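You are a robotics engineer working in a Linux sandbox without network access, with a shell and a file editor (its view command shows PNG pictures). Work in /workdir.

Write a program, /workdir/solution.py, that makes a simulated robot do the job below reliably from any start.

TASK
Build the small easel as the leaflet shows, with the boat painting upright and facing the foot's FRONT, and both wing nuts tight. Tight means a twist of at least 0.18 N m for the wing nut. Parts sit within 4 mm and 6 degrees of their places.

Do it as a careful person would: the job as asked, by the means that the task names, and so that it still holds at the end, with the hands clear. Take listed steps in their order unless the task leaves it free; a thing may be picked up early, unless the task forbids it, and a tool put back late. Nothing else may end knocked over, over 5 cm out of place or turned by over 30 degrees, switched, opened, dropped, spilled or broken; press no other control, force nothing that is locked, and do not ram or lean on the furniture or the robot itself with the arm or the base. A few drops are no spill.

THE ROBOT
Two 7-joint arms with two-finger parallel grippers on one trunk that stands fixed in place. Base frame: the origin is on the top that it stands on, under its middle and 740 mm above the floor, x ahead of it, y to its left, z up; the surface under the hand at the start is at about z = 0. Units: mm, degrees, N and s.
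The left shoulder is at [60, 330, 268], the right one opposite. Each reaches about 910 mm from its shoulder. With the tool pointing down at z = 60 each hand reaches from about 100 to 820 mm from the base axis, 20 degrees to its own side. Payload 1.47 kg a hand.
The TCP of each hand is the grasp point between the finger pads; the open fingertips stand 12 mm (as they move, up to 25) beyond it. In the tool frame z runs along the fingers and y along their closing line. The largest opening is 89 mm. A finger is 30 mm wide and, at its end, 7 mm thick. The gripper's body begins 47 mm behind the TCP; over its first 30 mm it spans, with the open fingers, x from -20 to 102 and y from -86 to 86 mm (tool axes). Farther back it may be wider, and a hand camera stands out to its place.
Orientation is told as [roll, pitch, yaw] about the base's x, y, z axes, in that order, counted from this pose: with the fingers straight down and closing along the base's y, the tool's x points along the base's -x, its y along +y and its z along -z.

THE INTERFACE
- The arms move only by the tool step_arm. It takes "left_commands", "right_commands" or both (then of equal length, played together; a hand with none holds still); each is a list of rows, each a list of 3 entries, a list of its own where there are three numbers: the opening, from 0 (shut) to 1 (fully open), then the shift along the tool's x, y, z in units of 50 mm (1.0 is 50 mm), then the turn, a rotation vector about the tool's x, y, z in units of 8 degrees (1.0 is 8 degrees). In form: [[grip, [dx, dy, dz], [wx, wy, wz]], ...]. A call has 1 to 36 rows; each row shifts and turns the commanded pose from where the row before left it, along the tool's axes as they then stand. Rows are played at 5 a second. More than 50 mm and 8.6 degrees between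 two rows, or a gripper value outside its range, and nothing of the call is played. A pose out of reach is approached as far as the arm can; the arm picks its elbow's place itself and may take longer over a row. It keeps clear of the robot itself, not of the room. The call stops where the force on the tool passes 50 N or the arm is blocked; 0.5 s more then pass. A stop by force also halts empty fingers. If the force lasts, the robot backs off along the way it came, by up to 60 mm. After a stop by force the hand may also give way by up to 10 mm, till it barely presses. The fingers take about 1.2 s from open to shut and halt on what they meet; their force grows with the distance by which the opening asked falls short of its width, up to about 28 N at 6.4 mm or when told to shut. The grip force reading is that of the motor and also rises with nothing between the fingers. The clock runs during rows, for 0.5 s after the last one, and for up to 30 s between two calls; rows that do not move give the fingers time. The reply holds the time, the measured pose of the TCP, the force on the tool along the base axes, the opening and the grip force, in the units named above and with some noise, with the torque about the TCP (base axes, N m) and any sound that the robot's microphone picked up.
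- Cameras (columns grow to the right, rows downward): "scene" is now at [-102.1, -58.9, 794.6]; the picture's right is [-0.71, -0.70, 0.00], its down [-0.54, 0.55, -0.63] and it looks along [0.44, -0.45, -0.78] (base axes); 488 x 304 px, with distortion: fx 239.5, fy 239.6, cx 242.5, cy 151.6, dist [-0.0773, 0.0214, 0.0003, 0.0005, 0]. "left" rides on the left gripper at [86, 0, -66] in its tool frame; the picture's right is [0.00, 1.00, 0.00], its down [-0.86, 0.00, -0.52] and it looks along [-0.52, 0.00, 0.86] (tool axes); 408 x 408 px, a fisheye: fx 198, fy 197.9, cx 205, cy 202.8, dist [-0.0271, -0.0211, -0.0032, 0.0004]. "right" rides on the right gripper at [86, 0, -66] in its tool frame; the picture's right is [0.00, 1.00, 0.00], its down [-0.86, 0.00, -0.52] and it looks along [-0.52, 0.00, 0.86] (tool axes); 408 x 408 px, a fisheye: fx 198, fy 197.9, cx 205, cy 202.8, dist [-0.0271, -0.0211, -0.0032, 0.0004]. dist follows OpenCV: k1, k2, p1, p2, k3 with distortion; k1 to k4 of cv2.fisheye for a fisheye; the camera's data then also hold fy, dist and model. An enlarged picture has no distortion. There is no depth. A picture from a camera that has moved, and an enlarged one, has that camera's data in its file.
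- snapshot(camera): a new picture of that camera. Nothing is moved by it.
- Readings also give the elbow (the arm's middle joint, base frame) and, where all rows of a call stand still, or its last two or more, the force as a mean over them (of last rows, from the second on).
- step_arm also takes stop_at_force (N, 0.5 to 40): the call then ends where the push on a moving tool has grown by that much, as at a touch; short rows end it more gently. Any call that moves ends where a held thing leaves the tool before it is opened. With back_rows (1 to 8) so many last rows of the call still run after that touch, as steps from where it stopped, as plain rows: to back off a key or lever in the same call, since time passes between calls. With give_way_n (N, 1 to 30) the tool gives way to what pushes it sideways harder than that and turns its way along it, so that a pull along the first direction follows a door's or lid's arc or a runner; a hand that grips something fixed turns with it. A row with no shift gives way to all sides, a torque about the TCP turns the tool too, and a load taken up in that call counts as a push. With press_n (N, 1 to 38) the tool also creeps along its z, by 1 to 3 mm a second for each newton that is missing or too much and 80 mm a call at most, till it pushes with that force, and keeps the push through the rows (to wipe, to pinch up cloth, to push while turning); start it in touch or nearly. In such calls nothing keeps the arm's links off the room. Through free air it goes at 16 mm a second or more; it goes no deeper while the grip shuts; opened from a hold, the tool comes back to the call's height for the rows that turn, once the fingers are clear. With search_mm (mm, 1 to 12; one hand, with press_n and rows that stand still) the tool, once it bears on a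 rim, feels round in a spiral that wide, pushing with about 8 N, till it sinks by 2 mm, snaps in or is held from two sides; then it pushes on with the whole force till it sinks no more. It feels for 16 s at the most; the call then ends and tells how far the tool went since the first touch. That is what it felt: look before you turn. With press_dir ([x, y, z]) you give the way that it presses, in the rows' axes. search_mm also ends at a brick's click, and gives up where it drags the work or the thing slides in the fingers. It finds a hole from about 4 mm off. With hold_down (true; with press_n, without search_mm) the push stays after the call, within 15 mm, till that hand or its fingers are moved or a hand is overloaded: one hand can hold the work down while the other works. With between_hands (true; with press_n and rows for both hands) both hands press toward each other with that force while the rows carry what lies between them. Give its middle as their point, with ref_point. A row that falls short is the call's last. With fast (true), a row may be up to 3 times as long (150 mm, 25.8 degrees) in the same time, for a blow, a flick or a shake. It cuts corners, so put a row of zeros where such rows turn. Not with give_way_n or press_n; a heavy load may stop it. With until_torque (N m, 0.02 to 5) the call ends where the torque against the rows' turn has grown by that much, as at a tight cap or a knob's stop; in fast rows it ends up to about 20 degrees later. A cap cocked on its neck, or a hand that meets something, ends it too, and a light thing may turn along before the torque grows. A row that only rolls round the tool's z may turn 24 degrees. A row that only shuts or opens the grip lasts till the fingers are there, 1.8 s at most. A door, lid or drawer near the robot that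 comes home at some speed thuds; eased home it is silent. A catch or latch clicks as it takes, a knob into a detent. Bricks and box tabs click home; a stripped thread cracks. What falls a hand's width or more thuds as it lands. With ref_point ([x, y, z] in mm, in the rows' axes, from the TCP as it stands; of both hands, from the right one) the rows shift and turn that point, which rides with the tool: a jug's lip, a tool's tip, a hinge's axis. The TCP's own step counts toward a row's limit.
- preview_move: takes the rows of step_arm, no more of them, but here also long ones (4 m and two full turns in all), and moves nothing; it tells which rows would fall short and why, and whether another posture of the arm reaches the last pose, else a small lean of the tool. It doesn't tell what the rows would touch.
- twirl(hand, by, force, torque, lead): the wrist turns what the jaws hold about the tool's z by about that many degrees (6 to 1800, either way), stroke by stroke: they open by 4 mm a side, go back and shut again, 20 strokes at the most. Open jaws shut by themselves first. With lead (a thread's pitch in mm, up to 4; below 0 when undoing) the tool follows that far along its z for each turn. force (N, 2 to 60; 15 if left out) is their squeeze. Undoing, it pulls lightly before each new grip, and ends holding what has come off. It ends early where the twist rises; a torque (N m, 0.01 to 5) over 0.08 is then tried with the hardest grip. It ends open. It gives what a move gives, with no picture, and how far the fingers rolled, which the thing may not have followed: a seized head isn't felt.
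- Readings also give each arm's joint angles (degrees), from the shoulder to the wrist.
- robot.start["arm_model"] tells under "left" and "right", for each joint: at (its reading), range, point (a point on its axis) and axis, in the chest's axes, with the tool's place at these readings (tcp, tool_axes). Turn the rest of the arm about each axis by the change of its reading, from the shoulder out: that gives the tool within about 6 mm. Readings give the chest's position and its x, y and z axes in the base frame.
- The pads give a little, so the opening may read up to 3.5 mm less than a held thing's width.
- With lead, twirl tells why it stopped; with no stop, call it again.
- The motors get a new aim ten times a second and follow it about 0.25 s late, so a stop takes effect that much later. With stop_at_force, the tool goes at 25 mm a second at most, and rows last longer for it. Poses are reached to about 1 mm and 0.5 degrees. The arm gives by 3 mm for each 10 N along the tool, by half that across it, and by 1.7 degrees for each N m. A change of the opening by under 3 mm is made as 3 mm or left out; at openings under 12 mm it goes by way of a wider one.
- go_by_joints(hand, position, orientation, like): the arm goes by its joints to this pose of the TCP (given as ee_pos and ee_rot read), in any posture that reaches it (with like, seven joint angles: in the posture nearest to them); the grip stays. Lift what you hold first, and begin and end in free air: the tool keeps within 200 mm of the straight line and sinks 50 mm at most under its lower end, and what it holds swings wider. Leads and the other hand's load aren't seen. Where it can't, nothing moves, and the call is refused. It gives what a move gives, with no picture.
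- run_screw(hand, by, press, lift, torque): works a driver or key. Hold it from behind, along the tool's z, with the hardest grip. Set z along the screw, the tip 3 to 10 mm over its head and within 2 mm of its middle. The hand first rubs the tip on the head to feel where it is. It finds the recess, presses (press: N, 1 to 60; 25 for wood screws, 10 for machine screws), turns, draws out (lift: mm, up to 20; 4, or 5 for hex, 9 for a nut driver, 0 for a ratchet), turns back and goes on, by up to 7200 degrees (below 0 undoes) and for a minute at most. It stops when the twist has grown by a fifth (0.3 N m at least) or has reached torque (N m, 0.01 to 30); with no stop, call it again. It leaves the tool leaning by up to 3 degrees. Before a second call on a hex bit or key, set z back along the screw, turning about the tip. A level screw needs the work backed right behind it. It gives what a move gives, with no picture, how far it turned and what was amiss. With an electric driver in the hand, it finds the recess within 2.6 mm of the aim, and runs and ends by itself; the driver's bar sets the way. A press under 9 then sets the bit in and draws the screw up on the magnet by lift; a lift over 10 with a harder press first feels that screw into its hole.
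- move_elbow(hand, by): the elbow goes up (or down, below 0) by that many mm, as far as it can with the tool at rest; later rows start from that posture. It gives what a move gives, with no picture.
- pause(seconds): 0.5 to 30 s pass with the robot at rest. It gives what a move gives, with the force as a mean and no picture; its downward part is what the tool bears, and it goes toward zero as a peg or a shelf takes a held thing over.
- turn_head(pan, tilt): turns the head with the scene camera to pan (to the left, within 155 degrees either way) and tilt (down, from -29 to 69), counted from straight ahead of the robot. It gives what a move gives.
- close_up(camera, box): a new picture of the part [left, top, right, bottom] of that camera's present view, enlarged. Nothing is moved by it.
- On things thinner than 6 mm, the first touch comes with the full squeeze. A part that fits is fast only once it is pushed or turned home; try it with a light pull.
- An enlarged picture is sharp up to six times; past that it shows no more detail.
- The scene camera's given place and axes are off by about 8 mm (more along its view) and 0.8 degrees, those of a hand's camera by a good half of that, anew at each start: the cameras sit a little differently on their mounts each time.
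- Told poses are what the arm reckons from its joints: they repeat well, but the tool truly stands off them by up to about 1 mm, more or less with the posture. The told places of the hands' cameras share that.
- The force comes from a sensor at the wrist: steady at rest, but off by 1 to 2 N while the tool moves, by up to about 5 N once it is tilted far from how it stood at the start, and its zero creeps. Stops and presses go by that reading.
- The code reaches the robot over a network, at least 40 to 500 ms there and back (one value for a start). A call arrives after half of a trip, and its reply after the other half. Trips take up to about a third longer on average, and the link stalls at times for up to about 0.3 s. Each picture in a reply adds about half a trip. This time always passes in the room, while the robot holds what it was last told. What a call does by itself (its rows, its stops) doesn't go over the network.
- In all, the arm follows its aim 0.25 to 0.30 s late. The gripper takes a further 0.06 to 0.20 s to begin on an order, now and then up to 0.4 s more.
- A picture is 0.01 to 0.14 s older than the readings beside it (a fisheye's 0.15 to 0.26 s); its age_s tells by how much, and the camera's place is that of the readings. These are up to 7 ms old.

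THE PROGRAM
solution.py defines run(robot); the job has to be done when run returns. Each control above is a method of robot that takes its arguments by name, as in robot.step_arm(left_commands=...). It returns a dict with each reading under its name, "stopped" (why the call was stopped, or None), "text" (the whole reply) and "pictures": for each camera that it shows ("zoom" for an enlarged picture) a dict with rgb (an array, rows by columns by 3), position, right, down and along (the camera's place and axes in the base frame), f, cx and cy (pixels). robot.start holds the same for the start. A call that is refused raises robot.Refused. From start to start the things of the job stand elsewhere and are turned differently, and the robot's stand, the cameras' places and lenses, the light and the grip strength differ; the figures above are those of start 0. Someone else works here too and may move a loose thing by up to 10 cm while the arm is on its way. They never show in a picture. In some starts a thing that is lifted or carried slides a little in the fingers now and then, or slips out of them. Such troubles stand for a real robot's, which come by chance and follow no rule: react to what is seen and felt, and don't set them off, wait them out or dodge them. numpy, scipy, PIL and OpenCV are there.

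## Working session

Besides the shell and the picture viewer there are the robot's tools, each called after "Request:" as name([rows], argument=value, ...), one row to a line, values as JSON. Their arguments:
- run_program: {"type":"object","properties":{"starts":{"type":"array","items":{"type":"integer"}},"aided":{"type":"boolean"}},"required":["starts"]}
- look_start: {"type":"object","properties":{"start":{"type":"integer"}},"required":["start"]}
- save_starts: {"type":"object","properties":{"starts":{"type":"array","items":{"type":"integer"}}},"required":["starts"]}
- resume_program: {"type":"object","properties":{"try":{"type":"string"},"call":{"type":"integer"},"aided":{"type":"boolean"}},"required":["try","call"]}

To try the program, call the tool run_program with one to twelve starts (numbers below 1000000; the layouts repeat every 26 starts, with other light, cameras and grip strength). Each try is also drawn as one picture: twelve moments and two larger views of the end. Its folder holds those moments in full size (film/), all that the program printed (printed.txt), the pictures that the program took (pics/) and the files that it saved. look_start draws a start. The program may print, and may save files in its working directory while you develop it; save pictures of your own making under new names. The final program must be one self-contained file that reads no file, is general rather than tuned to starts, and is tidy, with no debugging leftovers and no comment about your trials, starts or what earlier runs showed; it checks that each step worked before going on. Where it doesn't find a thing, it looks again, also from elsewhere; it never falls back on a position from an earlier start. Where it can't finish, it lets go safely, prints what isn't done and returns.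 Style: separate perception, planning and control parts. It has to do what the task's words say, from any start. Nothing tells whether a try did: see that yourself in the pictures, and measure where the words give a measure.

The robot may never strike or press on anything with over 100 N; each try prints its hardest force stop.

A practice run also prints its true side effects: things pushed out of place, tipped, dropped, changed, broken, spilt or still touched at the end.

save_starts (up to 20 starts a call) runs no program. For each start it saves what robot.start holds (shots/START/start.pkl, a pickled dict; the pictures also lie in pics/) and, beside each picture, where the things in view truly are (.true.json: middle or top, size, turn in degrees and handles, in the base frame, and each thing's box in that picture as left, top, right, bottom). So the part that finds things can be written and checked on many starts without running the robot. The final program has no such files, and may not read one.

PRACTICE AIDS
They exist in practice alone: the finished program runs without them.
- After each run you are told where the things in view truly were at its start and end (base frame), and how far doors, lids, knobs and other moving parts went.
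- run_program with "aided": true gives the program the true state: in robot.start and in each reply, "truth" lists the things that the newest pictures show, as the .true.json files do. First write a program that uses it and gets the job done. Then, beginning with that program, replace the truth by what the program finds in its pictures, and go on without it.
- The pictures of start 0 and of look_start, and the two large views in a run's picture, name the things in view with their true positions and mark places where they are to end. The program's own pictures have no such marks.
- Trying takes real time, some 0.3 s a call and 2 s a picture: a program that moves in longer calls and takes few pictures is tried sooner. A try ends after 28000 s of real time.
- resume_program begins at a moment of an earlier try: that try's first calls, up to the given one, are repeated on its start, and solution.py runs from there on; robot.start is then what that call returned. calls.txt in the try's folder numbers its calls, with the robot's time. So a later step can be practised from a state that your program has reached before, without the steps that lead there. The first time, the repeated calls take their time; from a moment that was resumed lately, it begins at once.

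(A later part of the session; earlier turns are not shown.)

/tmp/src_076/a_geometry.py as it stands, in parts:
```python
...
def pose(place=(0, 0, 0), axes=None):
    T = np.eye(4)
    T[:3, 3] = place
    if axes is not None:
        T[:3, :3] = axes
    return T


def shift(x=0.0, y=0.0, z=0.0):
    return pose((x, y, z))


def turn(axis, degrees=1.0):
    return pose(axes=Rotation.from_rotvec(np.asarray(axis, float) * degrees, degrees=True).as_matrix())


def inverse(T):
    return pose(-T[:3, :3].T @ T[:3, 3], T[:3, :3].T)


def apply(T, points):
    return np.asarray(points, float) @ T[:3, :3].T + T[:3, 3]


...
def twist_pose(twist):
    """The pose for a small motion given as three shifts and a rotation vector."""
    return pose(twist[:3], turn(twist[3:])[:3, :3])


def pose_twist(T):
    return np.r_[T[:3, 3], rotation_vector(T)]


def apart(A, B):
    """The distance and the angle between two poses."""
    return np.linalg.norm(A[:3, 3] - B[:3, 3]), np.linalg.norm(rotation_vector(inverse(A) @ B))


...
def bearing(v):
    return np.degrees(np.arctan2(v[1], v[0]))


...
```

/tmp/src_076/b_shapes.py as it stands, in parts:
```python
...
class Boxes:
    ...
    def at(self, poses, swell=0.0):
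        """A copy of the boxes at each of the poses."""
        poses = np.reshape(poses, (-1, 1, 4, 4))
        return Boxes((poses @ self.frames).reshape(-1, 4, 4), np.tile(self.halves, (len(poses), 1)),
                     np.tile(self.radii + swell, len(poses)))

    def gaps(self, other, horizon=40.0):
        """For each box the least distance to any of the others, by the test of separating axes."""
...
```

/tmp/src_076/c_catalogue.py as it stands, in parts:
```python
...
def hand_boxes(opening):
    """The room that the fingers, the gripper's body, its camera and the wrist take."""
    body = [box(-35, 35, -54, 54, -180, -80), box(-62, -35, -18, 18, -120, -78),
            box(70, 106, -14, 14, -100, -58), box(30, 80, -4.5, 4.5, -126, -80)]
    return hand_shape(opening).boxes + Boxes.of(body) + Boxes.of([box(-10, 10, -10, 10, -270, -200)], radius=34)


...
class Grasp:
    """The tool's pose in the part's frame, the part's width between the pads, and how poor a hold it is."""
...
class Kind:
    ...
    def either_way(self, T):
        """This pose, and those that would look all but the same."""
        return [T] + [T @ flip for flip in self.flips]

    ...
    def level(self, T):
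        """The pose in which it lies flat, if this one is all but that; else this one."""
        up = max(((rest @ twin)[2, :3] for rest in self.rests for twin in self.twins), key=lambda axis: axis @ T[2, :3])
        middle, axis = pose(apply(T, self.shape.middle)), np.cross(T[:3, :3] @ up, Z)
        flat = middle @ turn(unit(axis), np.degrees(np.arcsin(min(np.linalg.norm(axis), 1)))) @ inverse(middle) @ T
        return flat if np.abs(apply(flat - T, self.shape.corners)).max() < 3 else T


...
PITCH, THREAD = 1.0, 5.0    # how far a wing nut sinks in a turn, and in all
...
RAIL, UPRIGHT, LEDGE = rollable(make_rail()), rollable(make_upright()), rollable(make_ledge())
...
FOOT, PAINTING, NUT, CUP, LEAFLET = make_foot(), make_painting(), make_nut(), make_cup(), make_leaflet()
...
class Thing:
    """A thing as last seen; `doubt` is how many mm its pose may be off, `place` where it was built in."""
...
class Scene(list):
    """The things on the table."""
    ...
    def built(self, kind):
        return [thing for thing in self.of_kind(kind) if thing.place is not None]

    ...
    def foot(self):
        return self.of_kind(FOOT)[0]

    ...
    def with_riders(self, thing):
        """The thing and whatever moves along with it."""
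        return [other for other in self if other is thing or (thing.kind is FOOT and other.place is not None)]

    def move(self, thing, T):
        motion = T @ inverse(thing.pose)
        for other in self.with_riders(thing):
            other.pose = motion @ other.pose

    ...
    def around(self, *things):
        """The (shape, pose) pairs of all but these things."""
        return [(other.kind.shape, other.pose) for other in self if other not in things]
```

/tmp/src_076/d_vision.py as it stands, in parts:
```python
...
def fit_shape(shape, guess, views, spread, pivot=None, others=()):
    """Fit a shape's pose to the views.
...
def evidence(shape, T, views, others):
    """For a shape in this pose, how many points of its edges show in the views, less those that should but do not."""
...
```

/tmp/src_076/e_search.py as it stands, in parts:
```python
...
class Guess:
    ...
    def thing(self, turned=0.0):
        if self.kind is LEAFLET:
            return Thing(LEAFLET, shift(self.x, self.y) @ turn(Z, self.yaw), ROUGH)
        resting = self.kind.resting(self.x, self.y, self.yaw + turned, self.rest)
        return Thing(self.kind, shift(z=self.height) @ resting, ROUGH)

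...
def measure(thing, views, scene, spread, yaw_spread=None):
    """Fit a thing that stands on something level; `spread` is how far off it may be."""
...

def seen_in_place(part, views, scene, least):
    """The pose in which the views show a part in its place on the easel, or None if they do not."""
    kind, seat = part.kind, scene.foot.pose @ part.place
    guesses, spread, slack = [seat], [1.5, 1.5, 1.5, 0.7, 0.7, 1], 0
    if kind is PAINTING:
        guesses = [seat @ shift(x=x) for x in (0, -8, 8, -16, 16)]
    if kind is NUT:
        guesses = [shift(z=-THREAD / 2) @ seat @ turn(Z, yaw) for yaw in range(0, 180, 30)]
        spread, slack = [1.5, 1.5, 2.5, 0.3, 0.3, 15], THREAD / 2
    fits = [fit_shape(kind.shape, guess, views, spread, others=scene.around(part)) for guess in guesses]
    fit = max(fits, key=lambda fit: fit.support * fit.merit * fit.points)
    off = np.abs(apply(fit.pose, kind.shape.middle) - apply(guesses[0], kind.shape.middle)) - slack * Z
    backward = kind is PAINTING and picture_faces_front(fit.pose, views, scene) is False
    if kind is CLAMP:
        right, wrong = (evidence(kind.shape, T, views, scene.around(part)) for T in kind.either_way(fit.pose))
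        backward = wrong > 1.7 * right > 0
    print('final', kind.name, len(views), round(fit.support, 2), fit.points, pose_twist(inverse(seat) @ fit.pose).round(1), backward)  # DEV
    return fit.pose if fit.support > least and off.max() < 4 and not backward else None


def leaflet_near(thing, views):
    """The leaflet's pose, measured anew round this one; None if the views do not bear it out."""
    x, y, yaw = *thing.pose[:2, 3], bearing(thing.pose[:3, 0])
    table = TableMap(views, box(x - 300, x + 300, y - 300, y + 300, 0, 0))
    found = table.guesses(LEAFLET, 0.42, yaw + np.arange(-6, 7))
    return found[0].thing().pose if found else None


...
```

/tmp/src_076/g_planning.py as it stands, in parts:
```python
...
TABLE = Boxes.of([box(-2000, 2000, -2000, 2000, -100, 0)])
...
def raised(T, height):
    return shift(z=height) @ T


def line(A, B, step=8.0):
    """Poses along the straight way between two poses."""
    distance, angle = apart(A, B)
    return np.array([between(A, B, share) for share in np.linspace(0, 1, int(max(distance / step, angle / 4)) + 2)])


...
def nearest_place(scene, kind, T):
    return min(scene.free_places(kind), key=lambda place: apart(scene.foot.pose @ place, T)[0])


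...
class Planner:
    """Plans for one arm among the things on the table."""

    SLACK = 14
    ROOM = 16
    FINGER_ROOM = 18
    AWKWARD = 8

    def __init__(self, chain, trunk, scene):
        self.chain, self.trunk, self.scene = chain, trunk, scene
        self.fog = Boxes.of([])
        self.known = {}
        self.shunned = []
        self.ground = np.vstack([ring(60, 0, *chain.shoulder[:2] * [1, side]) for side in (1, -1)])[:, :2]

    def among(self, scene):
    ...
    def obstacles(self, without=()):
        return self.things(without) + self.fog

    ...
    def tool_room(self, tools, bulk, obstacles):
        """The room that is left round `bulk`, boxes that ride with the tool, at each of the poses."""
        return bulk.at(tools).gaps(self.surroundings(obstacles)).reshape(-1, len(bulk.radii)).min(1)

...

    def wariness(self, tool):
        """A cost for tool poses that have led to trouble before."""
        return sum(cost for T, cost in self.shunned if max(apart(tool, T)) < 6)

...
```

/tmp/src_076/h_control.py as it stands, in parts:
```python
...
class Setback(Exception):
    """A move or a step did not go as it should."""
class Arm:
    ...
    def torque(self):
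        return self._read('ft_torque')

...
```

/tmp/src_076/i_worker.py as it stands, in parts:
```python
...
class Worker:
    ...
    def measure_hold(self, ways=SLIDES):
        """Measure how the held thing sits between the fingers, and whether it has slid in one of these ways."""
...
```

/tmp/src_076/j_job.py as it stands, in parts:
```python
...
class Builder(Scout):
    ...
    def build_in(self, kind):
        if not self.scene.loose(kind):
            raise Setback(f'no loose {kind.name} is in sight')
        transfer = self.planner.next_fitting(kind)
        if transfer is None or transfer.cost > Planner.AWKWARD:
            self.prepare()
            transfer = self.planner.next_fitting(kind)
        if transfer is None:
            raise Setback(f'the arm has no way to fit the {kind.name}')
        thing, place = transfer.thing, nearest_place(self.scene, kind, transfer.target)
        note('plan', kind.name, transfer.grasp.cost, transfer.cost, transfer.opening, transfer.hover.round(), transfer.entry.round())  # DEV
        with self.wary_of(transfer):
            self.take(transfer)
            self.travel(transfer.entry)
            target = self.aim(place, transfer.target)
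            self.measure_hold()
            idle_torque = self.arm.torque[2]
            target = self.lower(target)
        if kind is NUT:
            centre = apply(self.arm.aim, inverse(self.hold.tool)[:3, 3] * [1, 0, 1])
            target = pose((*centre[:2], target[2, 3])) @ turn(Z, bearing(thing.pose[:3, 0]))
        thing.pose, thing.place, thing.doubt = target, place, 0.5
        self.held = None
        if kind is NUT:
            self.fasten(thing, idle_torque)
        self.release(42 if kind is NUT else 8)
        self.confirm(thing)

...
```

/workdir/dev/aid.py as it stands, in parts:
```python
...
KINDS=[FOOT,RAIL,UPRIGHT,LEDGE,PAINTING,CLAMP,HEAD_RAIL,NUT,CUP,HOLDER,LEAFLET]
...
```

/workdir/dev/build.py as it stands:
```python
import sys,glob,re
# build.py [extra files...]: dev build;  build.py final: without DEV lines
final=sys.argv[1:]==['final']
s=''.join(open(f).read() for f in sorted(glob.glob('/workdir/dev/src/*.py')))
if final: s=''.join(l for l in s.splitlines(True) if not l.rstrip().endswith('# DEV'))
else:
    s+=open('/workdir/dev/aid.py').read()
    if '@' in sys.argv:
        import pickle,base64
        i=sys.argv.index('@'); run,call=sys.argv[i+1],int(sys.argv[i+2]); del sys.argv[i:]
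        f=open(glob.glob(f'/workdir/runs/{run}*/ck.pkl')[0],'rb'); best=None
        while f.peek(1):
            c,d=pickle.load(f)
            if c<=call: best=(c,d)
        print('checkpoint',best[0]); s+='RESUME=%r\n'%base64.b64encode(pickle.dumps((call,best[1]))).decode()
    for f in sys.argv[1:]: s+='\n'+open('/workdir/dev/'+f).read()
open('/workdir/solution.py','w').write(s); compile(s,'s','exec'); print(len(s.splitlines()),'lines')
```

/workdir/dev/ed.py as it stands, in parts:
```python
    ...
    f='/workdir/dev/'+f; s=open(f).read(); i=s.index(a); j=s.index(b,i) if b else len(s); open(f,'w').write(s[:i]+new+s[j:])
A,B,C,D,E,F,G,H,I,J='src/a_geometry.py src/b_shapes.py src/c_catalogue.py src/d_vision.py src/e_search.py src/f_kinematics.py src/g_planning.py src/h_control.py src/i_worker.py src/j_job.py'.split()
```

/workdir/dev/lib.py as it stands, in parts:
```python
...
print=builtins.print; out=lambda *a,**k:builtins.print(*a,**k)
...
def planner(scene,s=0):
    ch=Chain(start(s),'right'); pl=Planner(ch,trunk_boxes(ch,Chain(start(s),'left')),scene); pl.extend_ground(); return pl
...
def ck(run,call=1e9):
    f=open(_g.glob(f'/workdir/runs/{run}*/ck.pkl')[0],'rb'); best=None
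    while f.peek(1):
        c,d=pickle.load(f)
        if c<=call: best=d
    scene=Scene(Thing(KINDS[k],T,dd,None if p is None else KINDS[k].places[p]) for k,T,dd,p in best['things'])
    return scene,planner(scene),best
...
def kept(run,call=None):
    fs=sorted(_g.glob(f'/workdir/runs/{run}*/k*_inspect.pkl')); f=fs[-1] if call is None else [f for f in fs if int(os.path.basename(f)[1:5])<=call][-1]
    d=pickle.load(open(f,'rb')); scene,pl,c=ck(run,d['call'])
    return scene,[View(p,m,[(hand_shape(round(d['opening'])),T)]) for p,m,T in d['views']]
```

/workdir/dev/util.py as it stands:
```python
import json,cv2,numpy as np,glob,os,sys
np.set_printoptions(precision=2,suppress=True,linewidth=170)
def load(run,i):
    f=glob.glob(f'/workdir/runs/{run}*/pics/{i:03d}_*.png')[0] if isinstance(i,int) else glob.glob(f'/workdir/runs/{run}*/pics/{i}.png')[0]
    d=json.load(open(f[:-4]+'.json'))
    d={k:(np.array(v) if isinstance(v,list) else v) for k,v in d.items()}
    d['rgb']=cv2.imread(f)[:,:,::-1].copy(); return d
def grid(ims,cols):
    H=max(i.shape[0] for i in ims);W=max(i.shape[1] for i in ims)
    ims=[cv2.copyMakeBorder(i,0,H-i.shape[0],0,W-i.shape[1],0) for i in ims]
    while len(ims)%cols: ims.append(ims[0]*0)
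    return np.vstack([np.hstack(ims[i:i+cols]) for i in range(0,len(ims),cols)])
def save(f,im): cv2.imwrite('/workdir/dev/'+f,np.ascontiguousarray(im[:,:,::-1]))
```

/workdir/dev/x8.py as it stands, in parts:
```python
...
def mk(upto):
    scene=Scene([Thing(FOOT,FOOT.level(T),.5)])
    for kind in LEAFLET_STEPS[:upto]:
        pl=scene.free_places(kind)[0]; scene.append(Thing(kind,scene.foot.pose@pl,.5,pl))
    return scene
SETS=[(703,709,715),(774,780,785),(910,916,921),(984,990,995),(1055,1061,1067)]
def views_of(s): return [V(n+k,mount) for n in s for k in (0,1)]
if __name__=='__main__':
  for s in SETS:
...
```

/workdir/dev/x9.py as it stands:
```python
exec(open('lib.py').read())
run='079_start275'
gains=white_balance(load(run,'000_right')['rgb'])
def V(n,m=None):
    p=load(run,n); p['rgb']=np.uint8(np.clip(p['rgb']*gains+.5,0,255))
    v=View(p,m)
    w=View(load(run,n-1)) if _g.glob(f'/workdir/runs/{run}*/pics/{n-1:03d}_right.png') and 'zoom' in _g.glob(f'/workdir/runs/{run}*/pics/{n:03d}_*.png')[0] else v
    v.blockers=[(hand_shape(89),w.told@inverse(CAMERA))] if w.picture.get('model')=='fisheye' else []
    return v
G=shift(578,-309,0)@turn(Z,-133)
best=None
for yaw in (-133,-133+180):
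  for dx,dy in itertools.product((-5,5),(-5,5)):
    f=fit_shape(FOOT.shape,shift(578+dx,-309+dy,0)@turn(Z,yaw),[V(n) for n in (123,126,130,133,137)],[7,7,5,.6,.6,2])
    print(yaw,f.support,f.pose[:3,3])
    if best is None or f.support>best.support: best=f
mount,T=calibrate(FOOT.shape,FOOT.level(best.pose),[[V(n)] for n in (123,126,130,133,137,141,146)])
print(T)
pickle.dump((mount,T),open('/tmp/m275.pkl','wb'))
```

```bash
cd /workdir/dev; cat > x5.py <<'E'
exec(open('lib.py').read())
import re,collections
rows=[]
for d in sorted(_g.glob('/workdir/runs/0[67]*/')):
    if not os.path.exists(d+'ck.pkl') or not os.path.exists(d+'log.txt') or int(d.split('/')[3][:3])<66: continue
    log=open(d+'log.txt').read()
    cks={}
    f=open(d+'ck.pkl','rb')
    try:
        while f.peek(1):
            c,x=pickle.load(f); cks.setdefault(c,x)
    except Exception: pass
    groups=[];cur=None
    for l in log.split('\n'):
        m=re.match(r'\[(\d+)\] (\S+)',l)
        if m and m[2]=='plan': cur=dict(downs=[],fail=None); groups.append(cur)
        if m and m[2]=='down' and cur is not None: cur['downs'].append(int(m[1]))
        if l.startswith('Setback') and cur is not None: cur['fail']=l[9:60]; cur=None
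        if m and m[2]=='confirm': cur=None
    for g in groups:
        if not g['downs'] or g['downs'][0] not in cks: continue
        x=cks[g['downs'][0]]
        if x['held'] is None: continue
        scene=Scene(Thing(KINDS[k],T,dd,None if p is None else KINDS[k].places[p]) for k,T,dd,p in x['things'])
        th=scene[x['held']]; hold=Grasp(**x['hold']); kind=th.kind
        place=nearest_place(scene,kind,th.pose); seat=scene.foot.pose@place
        rel=inverse(seat)@th.pose
        yaw=bearing(rel[:3,0]); target=seat@turn(Z,yaw if kind in (NUT,CUP) else 180*round(yaw/180))
        pl=planner(scene)
        tool=target@hold.tool; way=line(raised(tool,kind.travel),tool)
        room=pl.tool_room(way,hand_boxes(round(hold.width)),pl.obstacles([th])[1:]).min()
        tab=pl.tool_room(tool,hand_boxes(round(hold.width)),TABLE).min()
        rows.append((kind.name,round(float(room),1),round(float(tab),1),len(g['downs']),g['fail'],d.split('/')[3],g['downs'][0]))
by=collections.defaultdict(list)
for r in rows: by[r[0]].append(r)
for k,rs in by.items():
    rs.sort(key=lambda r:r[1]); a=np.array([r[1] for r in rs])
    print(k,len(rs),np.percentile(a,[0,5,25,50,100]),'table',min(r[2] for r in rs))
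    for r in rs[:5]: print('    ',r[1:])
    for r in rs[5:]:
        if r[4] and 'go down' in r[4]: print('   F',r[1:])
E
timeout 570 python x5.py
```

```text
back rail 51 [10.4  16.4  36.35 37.   37.4 ] table 6.2
     (10.4, 7.4, 1, None, '076_start245', 236)
     (14.9, 8.3, 1, None, '067_start193', 199)
     (15.0, 7.1, 1, None, '075_start219', 202)
     (17.8, 7.5, 1, None, '074_start212', 235)
     (18.2, 7.3, 1, None, '075_start215', 326)
   F (37.0, 9.2, 12, 'the back rail does not go down into its place.', '075_start221', 173)
upright 100 [ 7.   16.09 40.   40.   40.  ] table 40.0
     (7.0, 40.0, 1, None, '074_start214', 380)
     (7.9, 40.0, 1, None, '074_start203', 352)
     (8.1, 40.0, 1, None, '074_start204', 292)
     (15.7, 40.0, 1, None, '075_start224', 288)
     (15.8, 40.0, 1, None, '076_start250', 285)
ledge 50 [-6.5  -2.35  0.23  0.85  2.7 ] table 40.0
     (-6.5, 40.0, 1, None, '067_start197', 388)
     (-5.4, 40.0, 1, None, '067_start198', 375)
     (-2.4, 40.0, 1, None, '075_start222', 343)
     (-2.3, 40.0, 1, None, '067_start181', 293)
     (-1.4, 40.0, 1, None, '076_start244', 399)
painting 50 [-0.2   3.04  3.62  4.8  13.8 ] table 40.0
     (-0.2, 40.0, 1, None, '067_start181', 338)
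     (1.0, 40.0, 1, None, '075_start218', 406)
     (3.0, 40.0, 1, None, '075_start222', 387)
     (3.1, 40.0, 1, None, '067_start197', 430)
     (3.2, 40.0, 1, None, '074_start203', 451)
canvas clamp 51 [5.5  5.85 6.45 7.2  8.5 ] table 40.0
     (5.5, 40.0, 1, None, '075_start219', 401)
     (5.6, 40.0, 1, None, '075_start217', 377)
     (5.8, 40.0, 1, None, '078_start270', 413)
     (5.9, 40.0, 1, None, '076_start257', 402)
     (6.0, 40.0, 1, None, '067_start201', 380)
head rail 51 [24.   30.65 31.35 31.9  37.  ] table 40.0
     (24.0, 40.0, 1, None, '074_start207', 515)
     (24.1, 40.0, 1, None, '067_start181', 426)
     (30.6, 40.0, 1, None, '067_start193', 453)
     (30.7, 40.0, 1, None, '067_start199', 440)
     (30.7, 40.0, 1, None, '076_start237', 457)
wing nut 105 [ 5.7  6.1  6.6  7.1 10.5] table 40.0
     (5.7, 40.0, 1, None, '075_start221', 771)
     (5.8, 40.0, 1, None, '067_start196', 588)
     (5.9, 40.0, 1, None, '074_start207', 554)
     (5.9, 40.0, 1, None, '074_start214', 990)
     (6.0, 40.0, 1, None, '075_start221', 1053)
dipper cup 102 [-1.1   0.11  2.52  3.05  5.  ] table 40.0
     (-1.1, 40.0, 1, None, '076_start243', 747)
     (-0.8, 40.0, 1, None, '074_start206', 739)
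     (-0.6, 40.0, 1, None, '076_start246', 794)
     (-0.5, 40.0, 1, None, '075_start219', 729)
     (-0.2, 40.0, 1, None, '075_start223', 769)
```

```bash
cd /workdir/dev; cat > x4.py <<'E'
exec(open('lib.py').read())
def room(scene,th,hold,target):
    pl=planner(scene); tool=target@hold; way=line(raised(tool,200),tool); ob=pl.obstacles([th])[1:]
    b=hand_boxes(54); g=b.at(way).gaps(ob).reshape(len(way),-1)
    return g.min().round(1),g.min(0).round(0)
for run,c in (('067_start197',388),('067_start198',375),('075_start222',343),('067_start181',293),('076_start244',399)):
    scene,pl,x=ck(run,c); th=scene[x['held']]; hold=x['hold']['tool']; target=scene.foot.pose@LEDGE.places[0]
    g=min(LEDGE.grasps,key=lambda g:sum(apart(g.tool,hold)))
    print(run,pose_twist(inverse(g.tool)@hold).round(1),room(scene,th,hold,target))
g=min(LEDGE.grasps[:2],key=lambda g:g.tool[0,3]); print(g.tool)
for tilt in (-10,-7,-5,-3,0,3,5,7,10):
    print(tilt,[room(scene,th,g.tool@shift(z=-dz)@shift(z=12)@turn(Y,tilt)@shift(z=-12),target)[0] for dz in (0,5,10)],room(scene,th,g.tool@shift(z=12)@turn(Y,tilt)@shift(z=-12),target)[1])
print(room(scene,th,g.tool@twist_pose(np.array([3.5,0,-10.1,0,-7.1,0])),target))
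E
python x4.py; grep -h "SLID.*ledge" ../runs/0[67]*/log.txt | cut -c1-120
```

```text
067_start197 [ 1.6  0.  -5.2 -0.1 -3.7  0.2] (np.float64(-6.5), array([22., 23., 23., 27., 21., 21., 40., 40., 10., -4., 22., 12.,  2., -6.]))
067_start198 [ 1.6  0.8 -8.1  0.  -4.5 -0.1] (np.float64(-5.4), array([21., 21., 38., 40., 23., 23., 22., 26.,  9., -5., 24., 12.,  2., -4.]))
075_start222 [ 0.9 -0.2 -4.8 -0.  -2.4  0. ] (np.float64(-2.4), array([21., 23., 25., 30., 21., 21., 40., 40., 13.,  1., 20.,  9.,  1., -2.]))
067_start181 [ 1.2  0.3 -4.3 -0.  -2.5 -0.1] (np.float64(-2.3), array([21., 23., 25., 30., 20., 20., 40., 40., 13.,  1., 19.,  9.,  2., -2.]))
076_start244 [ 0.8  0.3 -2.9 -0.1 -1.9  0.1] (np.float64(-1.4), array([21., 22., 24., 30., 19., 21., 40., 40., 13.,  1., 19.,  9.,  1., -1.]))
[[ -1.     0.     0.   -17.  ]
 [  0.     1.     0.     0.  ]
 [  0.     0.    -1.    23.44]
 [  0.     0.     0.     1.  ]]
-10 [np.float64(-22.3), np.float64(-21.4), np.float64(-20.5)] [ 20.  20.  19.  17.  14.  22.  34.  40.   0. -22.  33.  18.   2. -15.]
-7 [np.float64(-13.4), np.float64(-12.8), np.float64(-12.2)] [ 21.  21.  21.  22.  15.  22.  35.  40.   5. -13.  27.  15.   2. -13.]
-5 [np.float64(-11.5), np.float64(-7.1), np.float64(-6.7)] [ 23.  23.  22.  26.  16.  21.  36.  40.   8.  -8.  24.  13.   2. -12.]
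-3 [np.float64(-4.9), np.float64(-4.6), np.float64(-1.2)] [22. 23. 24. 29. 16. 21. 36. 40. 11. -2. 21. 10.  2. -5.]
0 [np.float64(1.5), np.float64(1.5), np.float64(1.5)] [21. 22. 26. 34. 17. 21. 40. 40. 16.  7. 16.  7.  2.  5.]
3 [np.float64(1.0), np.float64(1.0), np.float64(1.0)] [20. 22. 27. 36. 16. 21. 40. 40. 19. 12.  9.  1.  2. 15.]
5 [np.float64(-3.1), np.float64(-3.1), np.float64(-3.1)] [20. 22. 28. 37. 16. 21. 40. 40. 21. 15.  5. -3.  2. 17.]
7 [np.float64(-7.3), np.float64(-7.2), np.float64(-7.2)] [21. 23. 29. 38. 15. 21. 40. 40. 23. 18.  0. -7.  2. 13.]
10 [np.float64(-7.9), np.float64(-7.9), np.float64(-7.9)] [21. 23. 31. 40. 14. 21. 40. 40. 26. 13. -6. -8.  2.  7.]
(np.float64(-14.4), array([ 19.,  19.,  19.,  20.,  21.,  21.,  37.,  40.,   3., -14.,  30.,  17.,   2.,  -3.]))
[518] SLID#10 ledge sup 0.72 n 369 [ 0.21 -0.04  3.57  0.09  0.27 -0.08]
[127] SLID#3 ledge sup 0.77 n 354 [ 0.02 -0.54  2.36 -0.   -2.73 -0.08]
[354] SLID#29 ledge sup 0.80 n 375 [ 0.44 -0.02  4.36  0.05  2.68 -0.01]
[279] SLID#26 ledge sup 0.82 n 426 [-0.18 -0.13  3.73  0.04  2.49 -0.11]
[513] SLID#37 ledge sup 0.88 n 453 [ 0.33 -0.57  3.    0.03  1.48  0.01]
[271] SLID#14 ledge sup 0.80 n 279 [ 0.47 -0.48  4.54 -0.01 -2.13 -0.12]
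[391] SLID#32 ledge sup 0.84 n 413 [-0.37 -0.29  2.91  0.08  1.37 -0.  ]
[270] SLID#6 ledge sup 0.79 n 309 [ 0.41 -0.12  4.97 -0.   -3.46 -0.05]
[287] SLID#27 ledge sup 0.89 n 459 [-0.07 -0.29  4.32  0.04  2.46  0.09]
[307] SLID#30 ledge sup 0.85 n 418 [-0.48  0.05  2.82  0.04  1.62  0.08]
[151] SLID#6 ledge sup 0.92 n 216 [-0.52 -0.86  5.02  0.01  2.64 -0.09]
[318] SLID#30 ledge sup 0.86 n 407 [ 0.23 -0.53  3.27 -0.04  1.86 -0.08]
[373] SLID#38 ledge sup 0.87 n 370 [-0.27 -0.34  2.7  -0.03  1.41  0.12]
[382] SLID#36 ledge sup 0.81 n 376 [-0.19 -0.06  5.45  0.06  3.71 -0.17]
[369] SLID#32 ledge sup 0.84 n 403 [ 0.15 -0.84  7.91 -0.03  4.48  0.13]
[131] SLID#3 ledge sup 0.94 n 268 [-1.52  0.1   1.31 -0.05  3.28  0.03]
[337] SLID#30 ledge sup 0.68 n 298 [ 0.09  0.05  4.47  0.01  0.49 -0.11]
[338] SLID#32 ledge sup 0.84 n 336 [ 0.52 -0.1   2.38  0.05  1.35 -0.28]
[339] SLID#24 ledge sup 0.83 n 344 [ 0.18 -0.23  7.31  0.07 -4.12 -0.16]
[444] SLID#37 ledge sup 0.84 n 423 [ 0.29  0.41  2.18 -0.01  1.    0.13]
[356] SLID#35 ledge sup 0.82 n 353 [-0.01 -0.35  2.67  0.05  1.63 -0.18]
[337] SLID#28 ledge sup 0.84 n 382 [ 0.19  0.17  4.59  0.02  2.41 -0.03]
[393] SLID#35 ledge sup 0.84 n 395 [ 0.33 -0.27  3.    0.07  1.89 -0.12]
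[284] SLID#26 ledge sup 0.84 n 346 [ 0.33 -0.15  2.79  0.04  1.64 -0.15]
[321] SLID#32 ledge sup 0.74 n 342 [-0.07  0.16  6.09  0.05  0.48 -0.06]
```

```bash
cd /workdir/dev; cat ed.py; python - <<'E'
from ed import *
s=open('src/e_search.py').read()
a=s.index('def seen_in_place'); b=s.index("    backward = kind is PAINTING")
new='''def seen_in_place(part, views, scene, least):
    """The pose in which the views show a part in its place on the easel, or None if they do not."""
    kind, others = part.kind, scene.around(part)
    slack = THREAD / 2 if kind is NUT else 0
    seat = shift(z=-slack) @ scene.foot.pose @ part.place
    pivot = seat @ pose(kind.shape.middle)

    def likeliest(guesses, spread):
        fits = [fit_shape(kind.shape, guess, views, spread, pivot, others) for guess in guesses]
        return max(fits, key=lambda fit: fit.support * fit.merit * fit.points)

    if kind is NUT:
        fit = likeliest([seat @ turn(Z, yaw) for yaw in range(0, 180, 30)], [1.5, 1.5, 2.5, 0.3, 0.3, 15])
    elif kind is PAINTING:
        in_groove = likeliest([seat @ shift(x=x) for x in (0, -8, 8, -16, 16)], [2, 0.5, 0.5, 0.2, 0.2, 0.15])
        fit = likeliest([in_groove.pose], [1, 1.5, 1.5, 0.7, 0.7, 0.5])
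    else:
        fit = likeliest([seat], [1.5, 1.5, 1.5, 0.7, 0.7, 1])
    off = np.abs(apply(fit.pose, kind.shape.middle) - pivot[:3, 3]) - slack * Z
'''
s=s[:a]+new+s[b:]
s=s.replace("right, wrong = (evidence(kind.shape, T, views, scene.around(part)) for T in kind.either_way(fit.pose))\n        backward","right, wrong = (evidence(kind.shape, T, views, others) for T in kind.either_way(fit.pose))\n        backward")
open('src/e_search.py','w').write(s)
s=open('src/j_job.py').read()
s=s.replace('''            self.measure_hold()
            idle_torque = self.arm.torque[2]
''','''            self.measure_hold()
            if self.planner.is_cramped(thing, self.hold, target):
                raise Setback(f'the {kind.name} has slid too far in the fingers')
            idle_torque = self.arm.torque[2]
''')
open('src/j_job.py','w').write(s)
s=open('src/g_planning.py').read()
s=s.replace('''    def wariness(self, tool):
''','''    def is_cramped(self, thing, grasp, target):
        """Whether a hand that holds the thing so would meet the easel on the way down, even with its boxes' margin."""
        tool = target @ grasp.tool
        way = line(raised(tool, thing.kind.travel), tool)
        return self.tool_room(way, hand_boxes(grasp.width), self.obstacles([thing])).min() < -self.BOX_MARGIN

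    def wariness(self, tool):
''')
s=s.replace("    FINGER_ROOM = 18\n","    FINGER_ROOM = 18\n    BOX_MARGIN = 6\n")
open('src/g_planning.py','w').write(s)
E
sed -i 's/Whether a hand that holds the thing so would meet the easel on the way down, even with its boxes. margin\./Whether a hand that holds the thing so would surely meet something on the way down to the target./' src/g_planning.py
diff -r src /tmp/src_076; sed -n 1,14p src/j_job.py; tail -12 src/j_job.py
```

```text
def sub(f,a,b,n=1):
    f='/workdir/dev/'+f; s=open(f).read(); assert a in s,(f,a); open(f,'w').write(s.replace(a,b,n))
def cut(f,a,b,new):
    f='/workdir/dev/'+f; s=open(f).read(); i=s.index(a); j=s.index(b,i) if b else len(s); open(f,'w').write(s[:i]+new+s[j:])
A,B,C,D,E,F,G,H,I,J='src/a_geometry.py src/b_shapes.py src/c_catalogue.py src/d_vision.py src/e_search.py src/f_kinematics.py src/g_planning.py src/h_control.py src/i_worker.py src/j_job.py'.split()
diff -r src/e_search.py /tmp/src_076/e_search.py
225,233c225,228
<     kind, others = part.kind, scene.around(part)
<     slack = THREAD / 2 if kind is NUT else 0
<     seat = shift(z=-slack) @ scene.foot.pose @ part.place
<     pivot = seat @ pose(kind.shape.middle)
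< 
<     def likeliest(guesses, spread):
<         fits = [fit_shape(kind.shape, guess, views, spread, pivot, others) for guess in guesses]
<         return max(fits, key=lambda fit: fit.support * fit.merit * fit.points)
< 
---
>     kind, seat = part.kind, scene.foot.pose @ part.place
>     guesses, spread, slack = [seat], [1.5, 1.5, 1.5, 0.7, 0.7, 1], 0
>     if kind is PAINTING:
>         guesses = [seat @ shift(x=x) for x in (0, -8, 8, -16, 16)]
235,241c230,234
<         fit = likeliest([seat @ turn(Z, yaw) for yaw in range(0, 180, 30)], [1.5, 1.5, 2.5, 0.3, 0.3, 15])
<     elif kind is PAINTING:
<         in_groove = likeliest([seat @ shift(x=x) for x in (0, -8, 8, -16, 16)], [2, 0.5, 0.5, 0.2, 0.2, 0.15])
<         fit = likeliest([in_groove.pose], [1, 1.5, 1.5, 0.7, 0.7, 0.5])
<     else:
<         fit = likeliest([seat], [1.5, 1.5, 1.5, 0.7, 0.7, 1])
<     off = np.abs(apply(fit.pose, kind.shape.middle) - pivot[:3, 3]) - slack * Z
---
>         guesses = [shift(z=-THREAD / 2) @ seat @ turn(Z, yaw) for yaw in range(0, 180, 30)]
>         spread, slack = [1.5, 1.5, 2.5, 0.3, 0.3, 15], THREAD / 2
>     fits = [fit_shape(kind.shape, guess, views, spread, others=scene.around(part)) for guess in guesses]
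>     fit = max(fits, key=lambda fit: fit.support * fit.merit * fit.points)
>     off = np.abs(apply(fit.pose, kind.shape.middle) - apply(guesses[0], kind.shape.middle)) - slack * Z
244c237
<         right, wrong = (evidence(kind.shape, T, views, others) for T in kind.either_way(fit.pose))
---
>         right, wrong = (evidence(kind.shape, T, views, scene.around(part)) for T in kind.either_way(fit.pose))
diff -r src/g_planning.py /tmp/src_076/g_planning.py
105d104
<     BOX_MARGIN = 6
324,329d322
< 
<     def is_cramped(self, thing, grasp, target):
<         """Whether a hand that holds the thing so would surely meet something on the way down to the target."""
<         tool = target @ grasp.tool
<         way = line(raised(tool, thing.kind.travel), tool)
<         return self.tool_room(way, hand_boxes(grasp.width), self.obstacles([thing])).min() < -self.BOX_MARGIN
diff -r src/j_job.py /tmp/src_076/j_job.py
107,108d106
<             if self.planner.is_cramped(thing, self.hold, target):
<                 raise Setback(f'the {kind.name} has slid too far in the fingers')


# ======================================================================================
# The job: the leaflet's steps
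# ======================================================================================

PATIENCE = 10    # setbacks in a row, with no step gained, after which the job is given up
LAST_ROLL = 85
TIGHT = 0.3
ASIDE = {RAIL: (60, 40, 25), UPRIGHT: (40, 25), LEDGE: (85, 60, 40), PAINTING: (40, 25), CLAMP: (85, 60, 40),
         HEAD_RAIL: (75, 55, 35), NUT: (40, 25), CUP: (40, 25, 15)}
SOCKET_SHAPES = {UPRIGHT: make_upright().shape.drop_edges(lambda x, y, z: z < 160)}


            break
        except Exception as trouble:    # whatever it was, the next attempt starts from free hands and a fresh look
            out('CRASH', __import__('traceback').format_exc()) if not isinstance(trouble, Setback) else None  # DEV
            print(f'Setback: {trouble}.')
            note('SETBACK', trouble, builder.arm.readings['stopped'], builder.arm.tool[:3, 3], builder.arm.opening)  # DEV
        left = len(builder.undone())
        patience, fewest = (PATIENCE, left) if left < fewest else (patience - 1, fewest)
    else:
        with contextlib.suppress(Setback, robot.Refused):
            builder.free_hands()
    undone = builder.undone()
    print('Not done: ' + '; '.join(undone) + '.' if undone else 'The easel is built, and both wing nuts are tight.')
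```

```bash
cd /workdir/dev; cat > x3.py <<'E'
exec(open('x8.py').read().split("if __name__")[0])
o=open('/tmp/src_076/e_search.py').read(); exec(o[o.index('def seen_in_place'):o.index('def leaflet_near')].replace('def seen_in_place','def old_seen'))
print=lambda *a,**k:None
cases=[('275',mk(9),views_of(s)) for s in SETS]
fs=sorted(_g.glob('/workdir/runs/07[0-8]*/k*_inspect.pkl'))
for f in fs:
    r=f.split('/')[3]; call=int(os.path.basename(f)[1:5])
    try: cases.append((f'{r}:{call}',*kept(r,call)))
    except Exception as e: out(r,e)
half=int(sys.argv[1])
for name,scene,views in cases[half::2]:
    fit=measure(scene.foot,views,scene,4); scene.move(scene.foot,FOOT.level(fit.pose))
    s=''
    for part in [t for t in scene if t.place is not None]:
        a,b=old_seen(part,views,scene,.35),seen_in_place(part,views,scene,.35)
        s+=' '+part.kind.name[:3]+'%d%d'%(a is not None,b is not None)*1 if (a is None or b is None) else '.'
        if part.kind is PAINTING:
            s+=' [x %.1f'%((inverse(scene.foot.pose@part.place)@b)[0,3] if b is not None else np.nan)
            P=part.place
            for D in (shift(x=7),shift(x=-7),shift(x=15),shift(z=-6),turn(X,10)):
                part.place=P@D; s+=' %d%d'%(old_seen(part,views,scene,.35) is not None,seen_in_place(part,views,scene,.35) is not None)
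            part.place=P; s+=']'
    out(name,s,flush=True)
E
(OMP_NUM_THREADS=1 python x3.py 0 > /tmp/x3.0 2>&1 &  OMP_NUM_THREADS=1 python x3.py 1 > /tmp/x3.1 2>&1; wait); cat /tmp/x3.0 /tmp/x3.1
```

```text
Still running in the background as job /tmp/bash_jobs.1000/f0089f55fb9a (pid 20007).
```

```bash
cat /tmp/x3.0 /tmp/x3.1; ls /workdir/runs/07[0-8]*/k*_inspect.pkl | wc -l
```

```text
275 ..... [x -0.9 00 00 00 11 11].. win00.
275 .... pai01 [x -0.9 00 00 00 11 11]....
275 ..... [x -0.7 00 00 00 11 11]....
070_start202:640 ....... [x 2.1 00 00 00 11 10]
071_start181:681 ....... [x 0.3 00 00 00 11 11].
071_start181:897 ....... [x 0.3 00 00 00 11 11].
072_start198:488 ..... [x 0.0 00 00 00 00 10]
072_start198:956 ...... [x -0.7 00 00 00 11 11].....
073_start181:778 ....... [x 0.3 00 00 00 11 11].
074_start203:677 ..... [x -0.8 00 00 00 11 01]...
074_start204:258 ..
074_start204:799 ....... [x -0.1 00 00 00 11 00]..
074_start205:752 ....... [x -1.2 00 00 00 11 11]....
074_start206:803 ....... [x -1.2 00 00 00 11 00]....
074_start207:853 ....... [x -0.4 00 00 00 11 10]....
074_start208:807 ...... [x 0.9 00 00 00 11 11]...
074_start209:762 ....... [x 0.8 00 00 00 11 11]....
074_start210:581 ...... [x -1.7 00 00 00 11 11].
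074_start211:447 ...... [x -1.6 00 00 00 11 11]
074_start212:739 ....... [x -0.8 00 00 00 11 11]..
074_start213:718 ....... [x -0.0 00 00 00 11 11]..
074_start214:299 .
074_start214:755 ...... [x 0.9 10 00 00 11 11].
074_start214:1094 ...... [x -0.8 00 00 00 11 11]...
075_start215:928 ..... [x -1.1 00 00 00 11 10]......
075_start216:832 ...... [x -0.5 00 00 00 11 11].....
075_start217:766 ....... [x -0.3 00 00 00 11 10]....
075_start219:584 ....... [x -1.1 00 00 00 11 01].
075_start220:509 ...... [x -0.4 00 00 00 11 11]
075_start220:893 ....... [x -0.5 00 00 00 11 01]....
075_start221:1021 ...... [x -0.8 00 00 00 11 11]..
075_start222:273 ..
075_start223:743 ....... [x -1.5 00 01 00 11 11]..
075_start224:358 ...
075_start224:869 ...... [x 0.4 00 00 00 11 11].....
075_start226:740 ....... [x -1.2 00 00 00 11 11]....
076_start237:799 ...... [x -0.6 00 00 00 11 11].....
076_start242:379 ..
076_start242:641 ... [x -0.4 00 00 00 00 11]..
275 ..... [x -0.9 00 00 00 11 11].. win00.
275 .... pai01 [x -0.8 00 00 00 01 11]....
070_start202:544 ....... [x 2.1 00 00 00 11 11]
070_start202:970 ....... [x 1.5 00 00 00 11 01]....
071_start181:805 ....... [x 0.4 00 00 00 11 11].
071_start181:1080 ....... [x 0.6 00 00 00 11 11]..
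072_start198:752 ...... [x -0.7 00 00 00 11 11]..
073_start181:680 ....... [x 0.2 00 00 00 11 11].
073_start181:998 ....... [x 1.0 00 00 00 11 11]....
074_start203:879 ..... [x -1.0 00 00 00 11 01]......
074_start204:544 ....... [x 0.2 00 00 00 11 00]
074_start204:885 ....... [x 0.1 00 00 00 11 01]....
074_start206:590 ....... [x -1.4 00 10 00 11 00].
074_start207:352 ...
074_start208:552 ...... [x 1.7 00 00 00 11 11].
074_start208:905 ...... [x 1.0 00 00 00 11 11].....
074_start210:473 ...... [x -1.8 00 00 00 11 11]
074_start210:932 ...... [x -2.8 00 10 00 11 11].....
074_start211:819 ...... [x -1.3 00 00 00 11 11].....
074_start212:833 ....... [x -0.9 00 00 00 11 11]....
074_start213:826 ....... [x 0.4 00 00 00 11 11]....
074_start214:661 ...... [x 0.3 00 00 00 11 01].
074_start214:846 ...... [x 0.1 00 00 00 11 11].
074_start214:1194 ...... [x -0.1 00 00 00 11 11].....
075_start216:623 ...... [x -0.3 00 00 00 11 11]..
075_start217:559 ....... [x -0.5 00 00 00 11 11].
075_start218:817 ....... [x -0.1 00 00 00 11 00]....
075_start219:783 ....... [x -1.0 00 00 00 11 00]....
075_start220:809 ....... [x -0.4 00 00 00 11 11]..
075_start221:921 ...... [x -1.7 00 00 00 11 11]..
075_start221:1234 ...... [x -1.4 00 00 00 11 10].....
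075_start222:801 ....... [x -2.1 00 00 00 11 11]....
075_start223:833 ....... [x -1.7 00 00 00 11 10]....
075_start224:657 ...... [x 0.5 00 00 00 11 11]..
101
```

```bash
kill -- -$(cat /tmp/bash_jobs.1000/f0089f55fb9a/pid); cd /workdir/dev; cat > x2.py <<'E'
exec(open('x8.py').read().split("if __name__")[0])
last=[None]
def print(*a,**k): last[0]=a
cases=[('275',mk(9),views_of(s)) for s in SETS[:3]]
fs=sorted(_g.glob('/workdir/runs/07[4-8]*/k*_inspect.pkl'))
for f in fs:
    r=f.split('/')[3]; call=int(os.path.basename(f)[1:5]); cases.append((f'{r}:{call}',*kept(r,call)))
half=int(sys.argv[1])
for name,scene,views in cases[half::2]:
    if not scene.built(PAINTING): continue
    fit=measure(scene.foot,views,scene,4); scene.move(scene.foot,FOOT.level(fit.pose))
    part,=scene.built(PAINTING); P=part.place; s=''
    for D in (shift(),turn(X,10),turn(X,-10)):
        part.place=P@D; ok=seen_in_place(part,views,scene,.35) is not None; s+='  %d %.2f'%(ok,last[0][3])
    out(name,len(views),len(scene.with_riders(scene.foot)),s,flush=True)
E
(OMP_NUM_THREADS=1 timeout 500 python x2.py 0 > /tmp/x2.0 2>&1 &  OMP_NUM_THREADS=1 timeout 500 python x2.py 1 > /tmp/x2.1 2>&1; wait); cat /tmp/x2.0 /tmp/x2.1 | sort -k5 -n; grep -h "^final painting" ../runs/0[567]*/log.txt | awk '{print $4}' | sort -n | head -20 | tr '\n' ' '
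```

```text
076_start237:710 6 10   1 0.67  1 0.63  1 0.70
074_start207:853 6 12   1 0.72  0 0.43  0 0.43
074_start213:718 4 10   1 0.77  1 0.66  1 0.65
275 6 10   1 0.81  1 0.63  1 0.52
074_start213:826 6 12   1 0.82  1 0.60  1 0.60
076_start249:772 6 10   1 0.82  1 0.67  1 0.55
275 6 10   1 0.82  1 0.61  1 0.52
075_start221:1234 6 12   1 0.83  0 0.61  1 0.74
076_start237:799 6 12   1 0.83  1 0.63  1 0.68
074_start210:581 8 8   1 0.84  1 0.51  0 0.46
074_start211:819 6 12   1 0.84  1 0.72  1 0.60
075_start217:766 6 12   1 0.84  0 0.59  1 0.57
075_start223:833 6 12   1 0.84  0 0.54  1 0.40
076_start242:641 6 6   1 0.84  1 0.49  1 0.75
275 6 10   1 0.84  1 0.65  1 0.50
076_start243:899 6 11   1 0.85  1 0.67  1 0.76
076_start243:956 6 12   1 0.85  1 0.60  1 0.72
076_start249:874 6 12   1 0.85  1 0.66  1 0.56
074_start210:473 8 7   1 0.86  1 0.46  0 0.47
074_start210:932 8 12   1 0.86  1 0.60  0 0.46
075_start217:559 6 9   1 0.86  1 0.64  1 0.67
075_start223:743 6 10   1 0.86  1 0.69  1 0.54
074_start205:752 6 12   1 0.87  1 0.52  1 0.41
076_start243:597 6 9   1 0.87  1 0.69  1 0.81
075_start216:623 6 9   1 0.88  1 0.69  1 0.71
075_start221:1021 6 9   1 0.88  1 0.65  1 0.64
076_start242:1157 6 12   1 0.88  1 0.71  1 0.71
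074_start208:807 8 10   1 0.89  1 0.63  1 0.59
075_start221:921 6 9   1 0.89  1 0.66  1 0.63
076_start247:862 6 12   1 0.89  1 0.72  1 0.59
078_start260:882 8 12   1 0.89  1 0.58  1 0.54
074_start208:905 8 12   1 0.90  1 0.64  1 0.54
076_start252:545 6 9   1 0.90  1 0.69  1 0.76
076_start254:777 6 12   1 0.90  1 0.51  0 0.57
074_start214:1194 6 12   1 0.91  1 0.56  1 0.51
075_start216:832 6 12   1 0.91  1 0.67  1 0.76
078_start260:599 8 9   1 0.91  1 0.64  1 0.54
074_start208:552 8 8   1 0.92  1 0.63  1 0.62
074_start214:846 6 8   1 0.92  1 0.62  1 0.47
075_start215:928 6 12   1 0.92  0 0.54  0 0.63
075_start222:801 6 12   1 0.92  1 0.68  1 0.78
075_start226:740 6 12   1 0.92  1 0.71  1 0.76
078_start260:781 8 10   1 0.92  1 0.63  1 0.53
074_start209:762 8 12   1 0.93  1 0.57  0 0.37
074_start212:833 6 12   1 0.93  1 0.58  1 0.57
074_start214:1094 6 10   1 0.93  1 0.61  0 0.54
075_start219:783 4 12   1 0.93  0 0.62  1 0.53
075_start220:893 4 12   1 0.93  1 0.51  1 0.47
075_start224:869 6 12   1 0.93  1 0.60  1 0.48
075_start225:788 8 12   1 0.93  1 0.70  1 0.63
076_start244:912 6 10   1 0.93  0 0.51  1 0.45
074_start204:885 4 12   1 0.94  1 0.51  0 0.42
074_start211:447 6 7   1 0.94  1 0.63  1 0.71
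074_start214:755 6 8   1 0.94  1 0.61  0 0.55
075_start218:817 6 12   1 0.94  0 0.50  1 0.47
075_start220:809 4 10   1 0.94  1 0.59  0 0.45
075_start224:657 6 9   1 0.94  1 0.55  1 0.52
076_start252:760 6 12   1 0.94  0 0.65  1 0.68
076_start257:782 6 12   1 0.94  1 0.60  1 0.54
074_start204:544 4 8   1 0.95  0 0.57  0 0.57
074_start204:799 4 10   1 0.95  0 0.48  0 0.41
075_start220:509 4 7   1 0.95  1 0.63  0 0.46
076_start242:1101 6 11   1 0.95  1 0.75  1 0.74
076_start245:623 4 9   1 0.95  0 0.65  1 0.47
076_start250:501 6 7   1 0.95  1 0.55  1 0.59
076_start250:890 6 12   1 0.95  1 0.52  1 0.62
074_start206:590 6 9   1 0.96  0 0.50  0 0.53
074_start206:803 6 12   1 0.96  0 0.53  1 0.46
074_start212:739 6 10   1 0.96  1 0.56  1 0.55
074_start214:661 6 8   1 0.96  1 0.56  1 0.45
076_start244:661 6 8   1 0.96  0 0.53  1 0.46
076_start250:676 6 9   1 0.96  1 0.53  1 0.60
075_start219:584 4 9   1 0.97  1 0.57  0 0.42
076_start244:1003 6 12   1 0.97  0 0.56  0 0.45
076_start246:850 4 12   1 0.97  0 0.58  0 0.45
078_start270:784 6 12   1 0.97  0 0.60  1 0.50
074_start203:677 6 9   1 0.98  1 0.38  1 0.47
076_start244:597 6 8   1 0.98  1 0.57  1 0.39
074_start203:879 6 12   1 0.99  1 0.38  0 0.35
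076_start245:833 4 12   1 0.99  0 0.60  0 0.58
0.54 0.69 0.7 0.73 0.73 0.73 0.74 0.76 0.76 0.77 0.77 0.8 0.8 0.81 0.81 0.81 0.82 0.83 0.83 0.83 
```

```bash
cd /workdir/dev; python build.py; wc -l ../solution.py
```

```text
2958 lines
2958 ../solution.py
```

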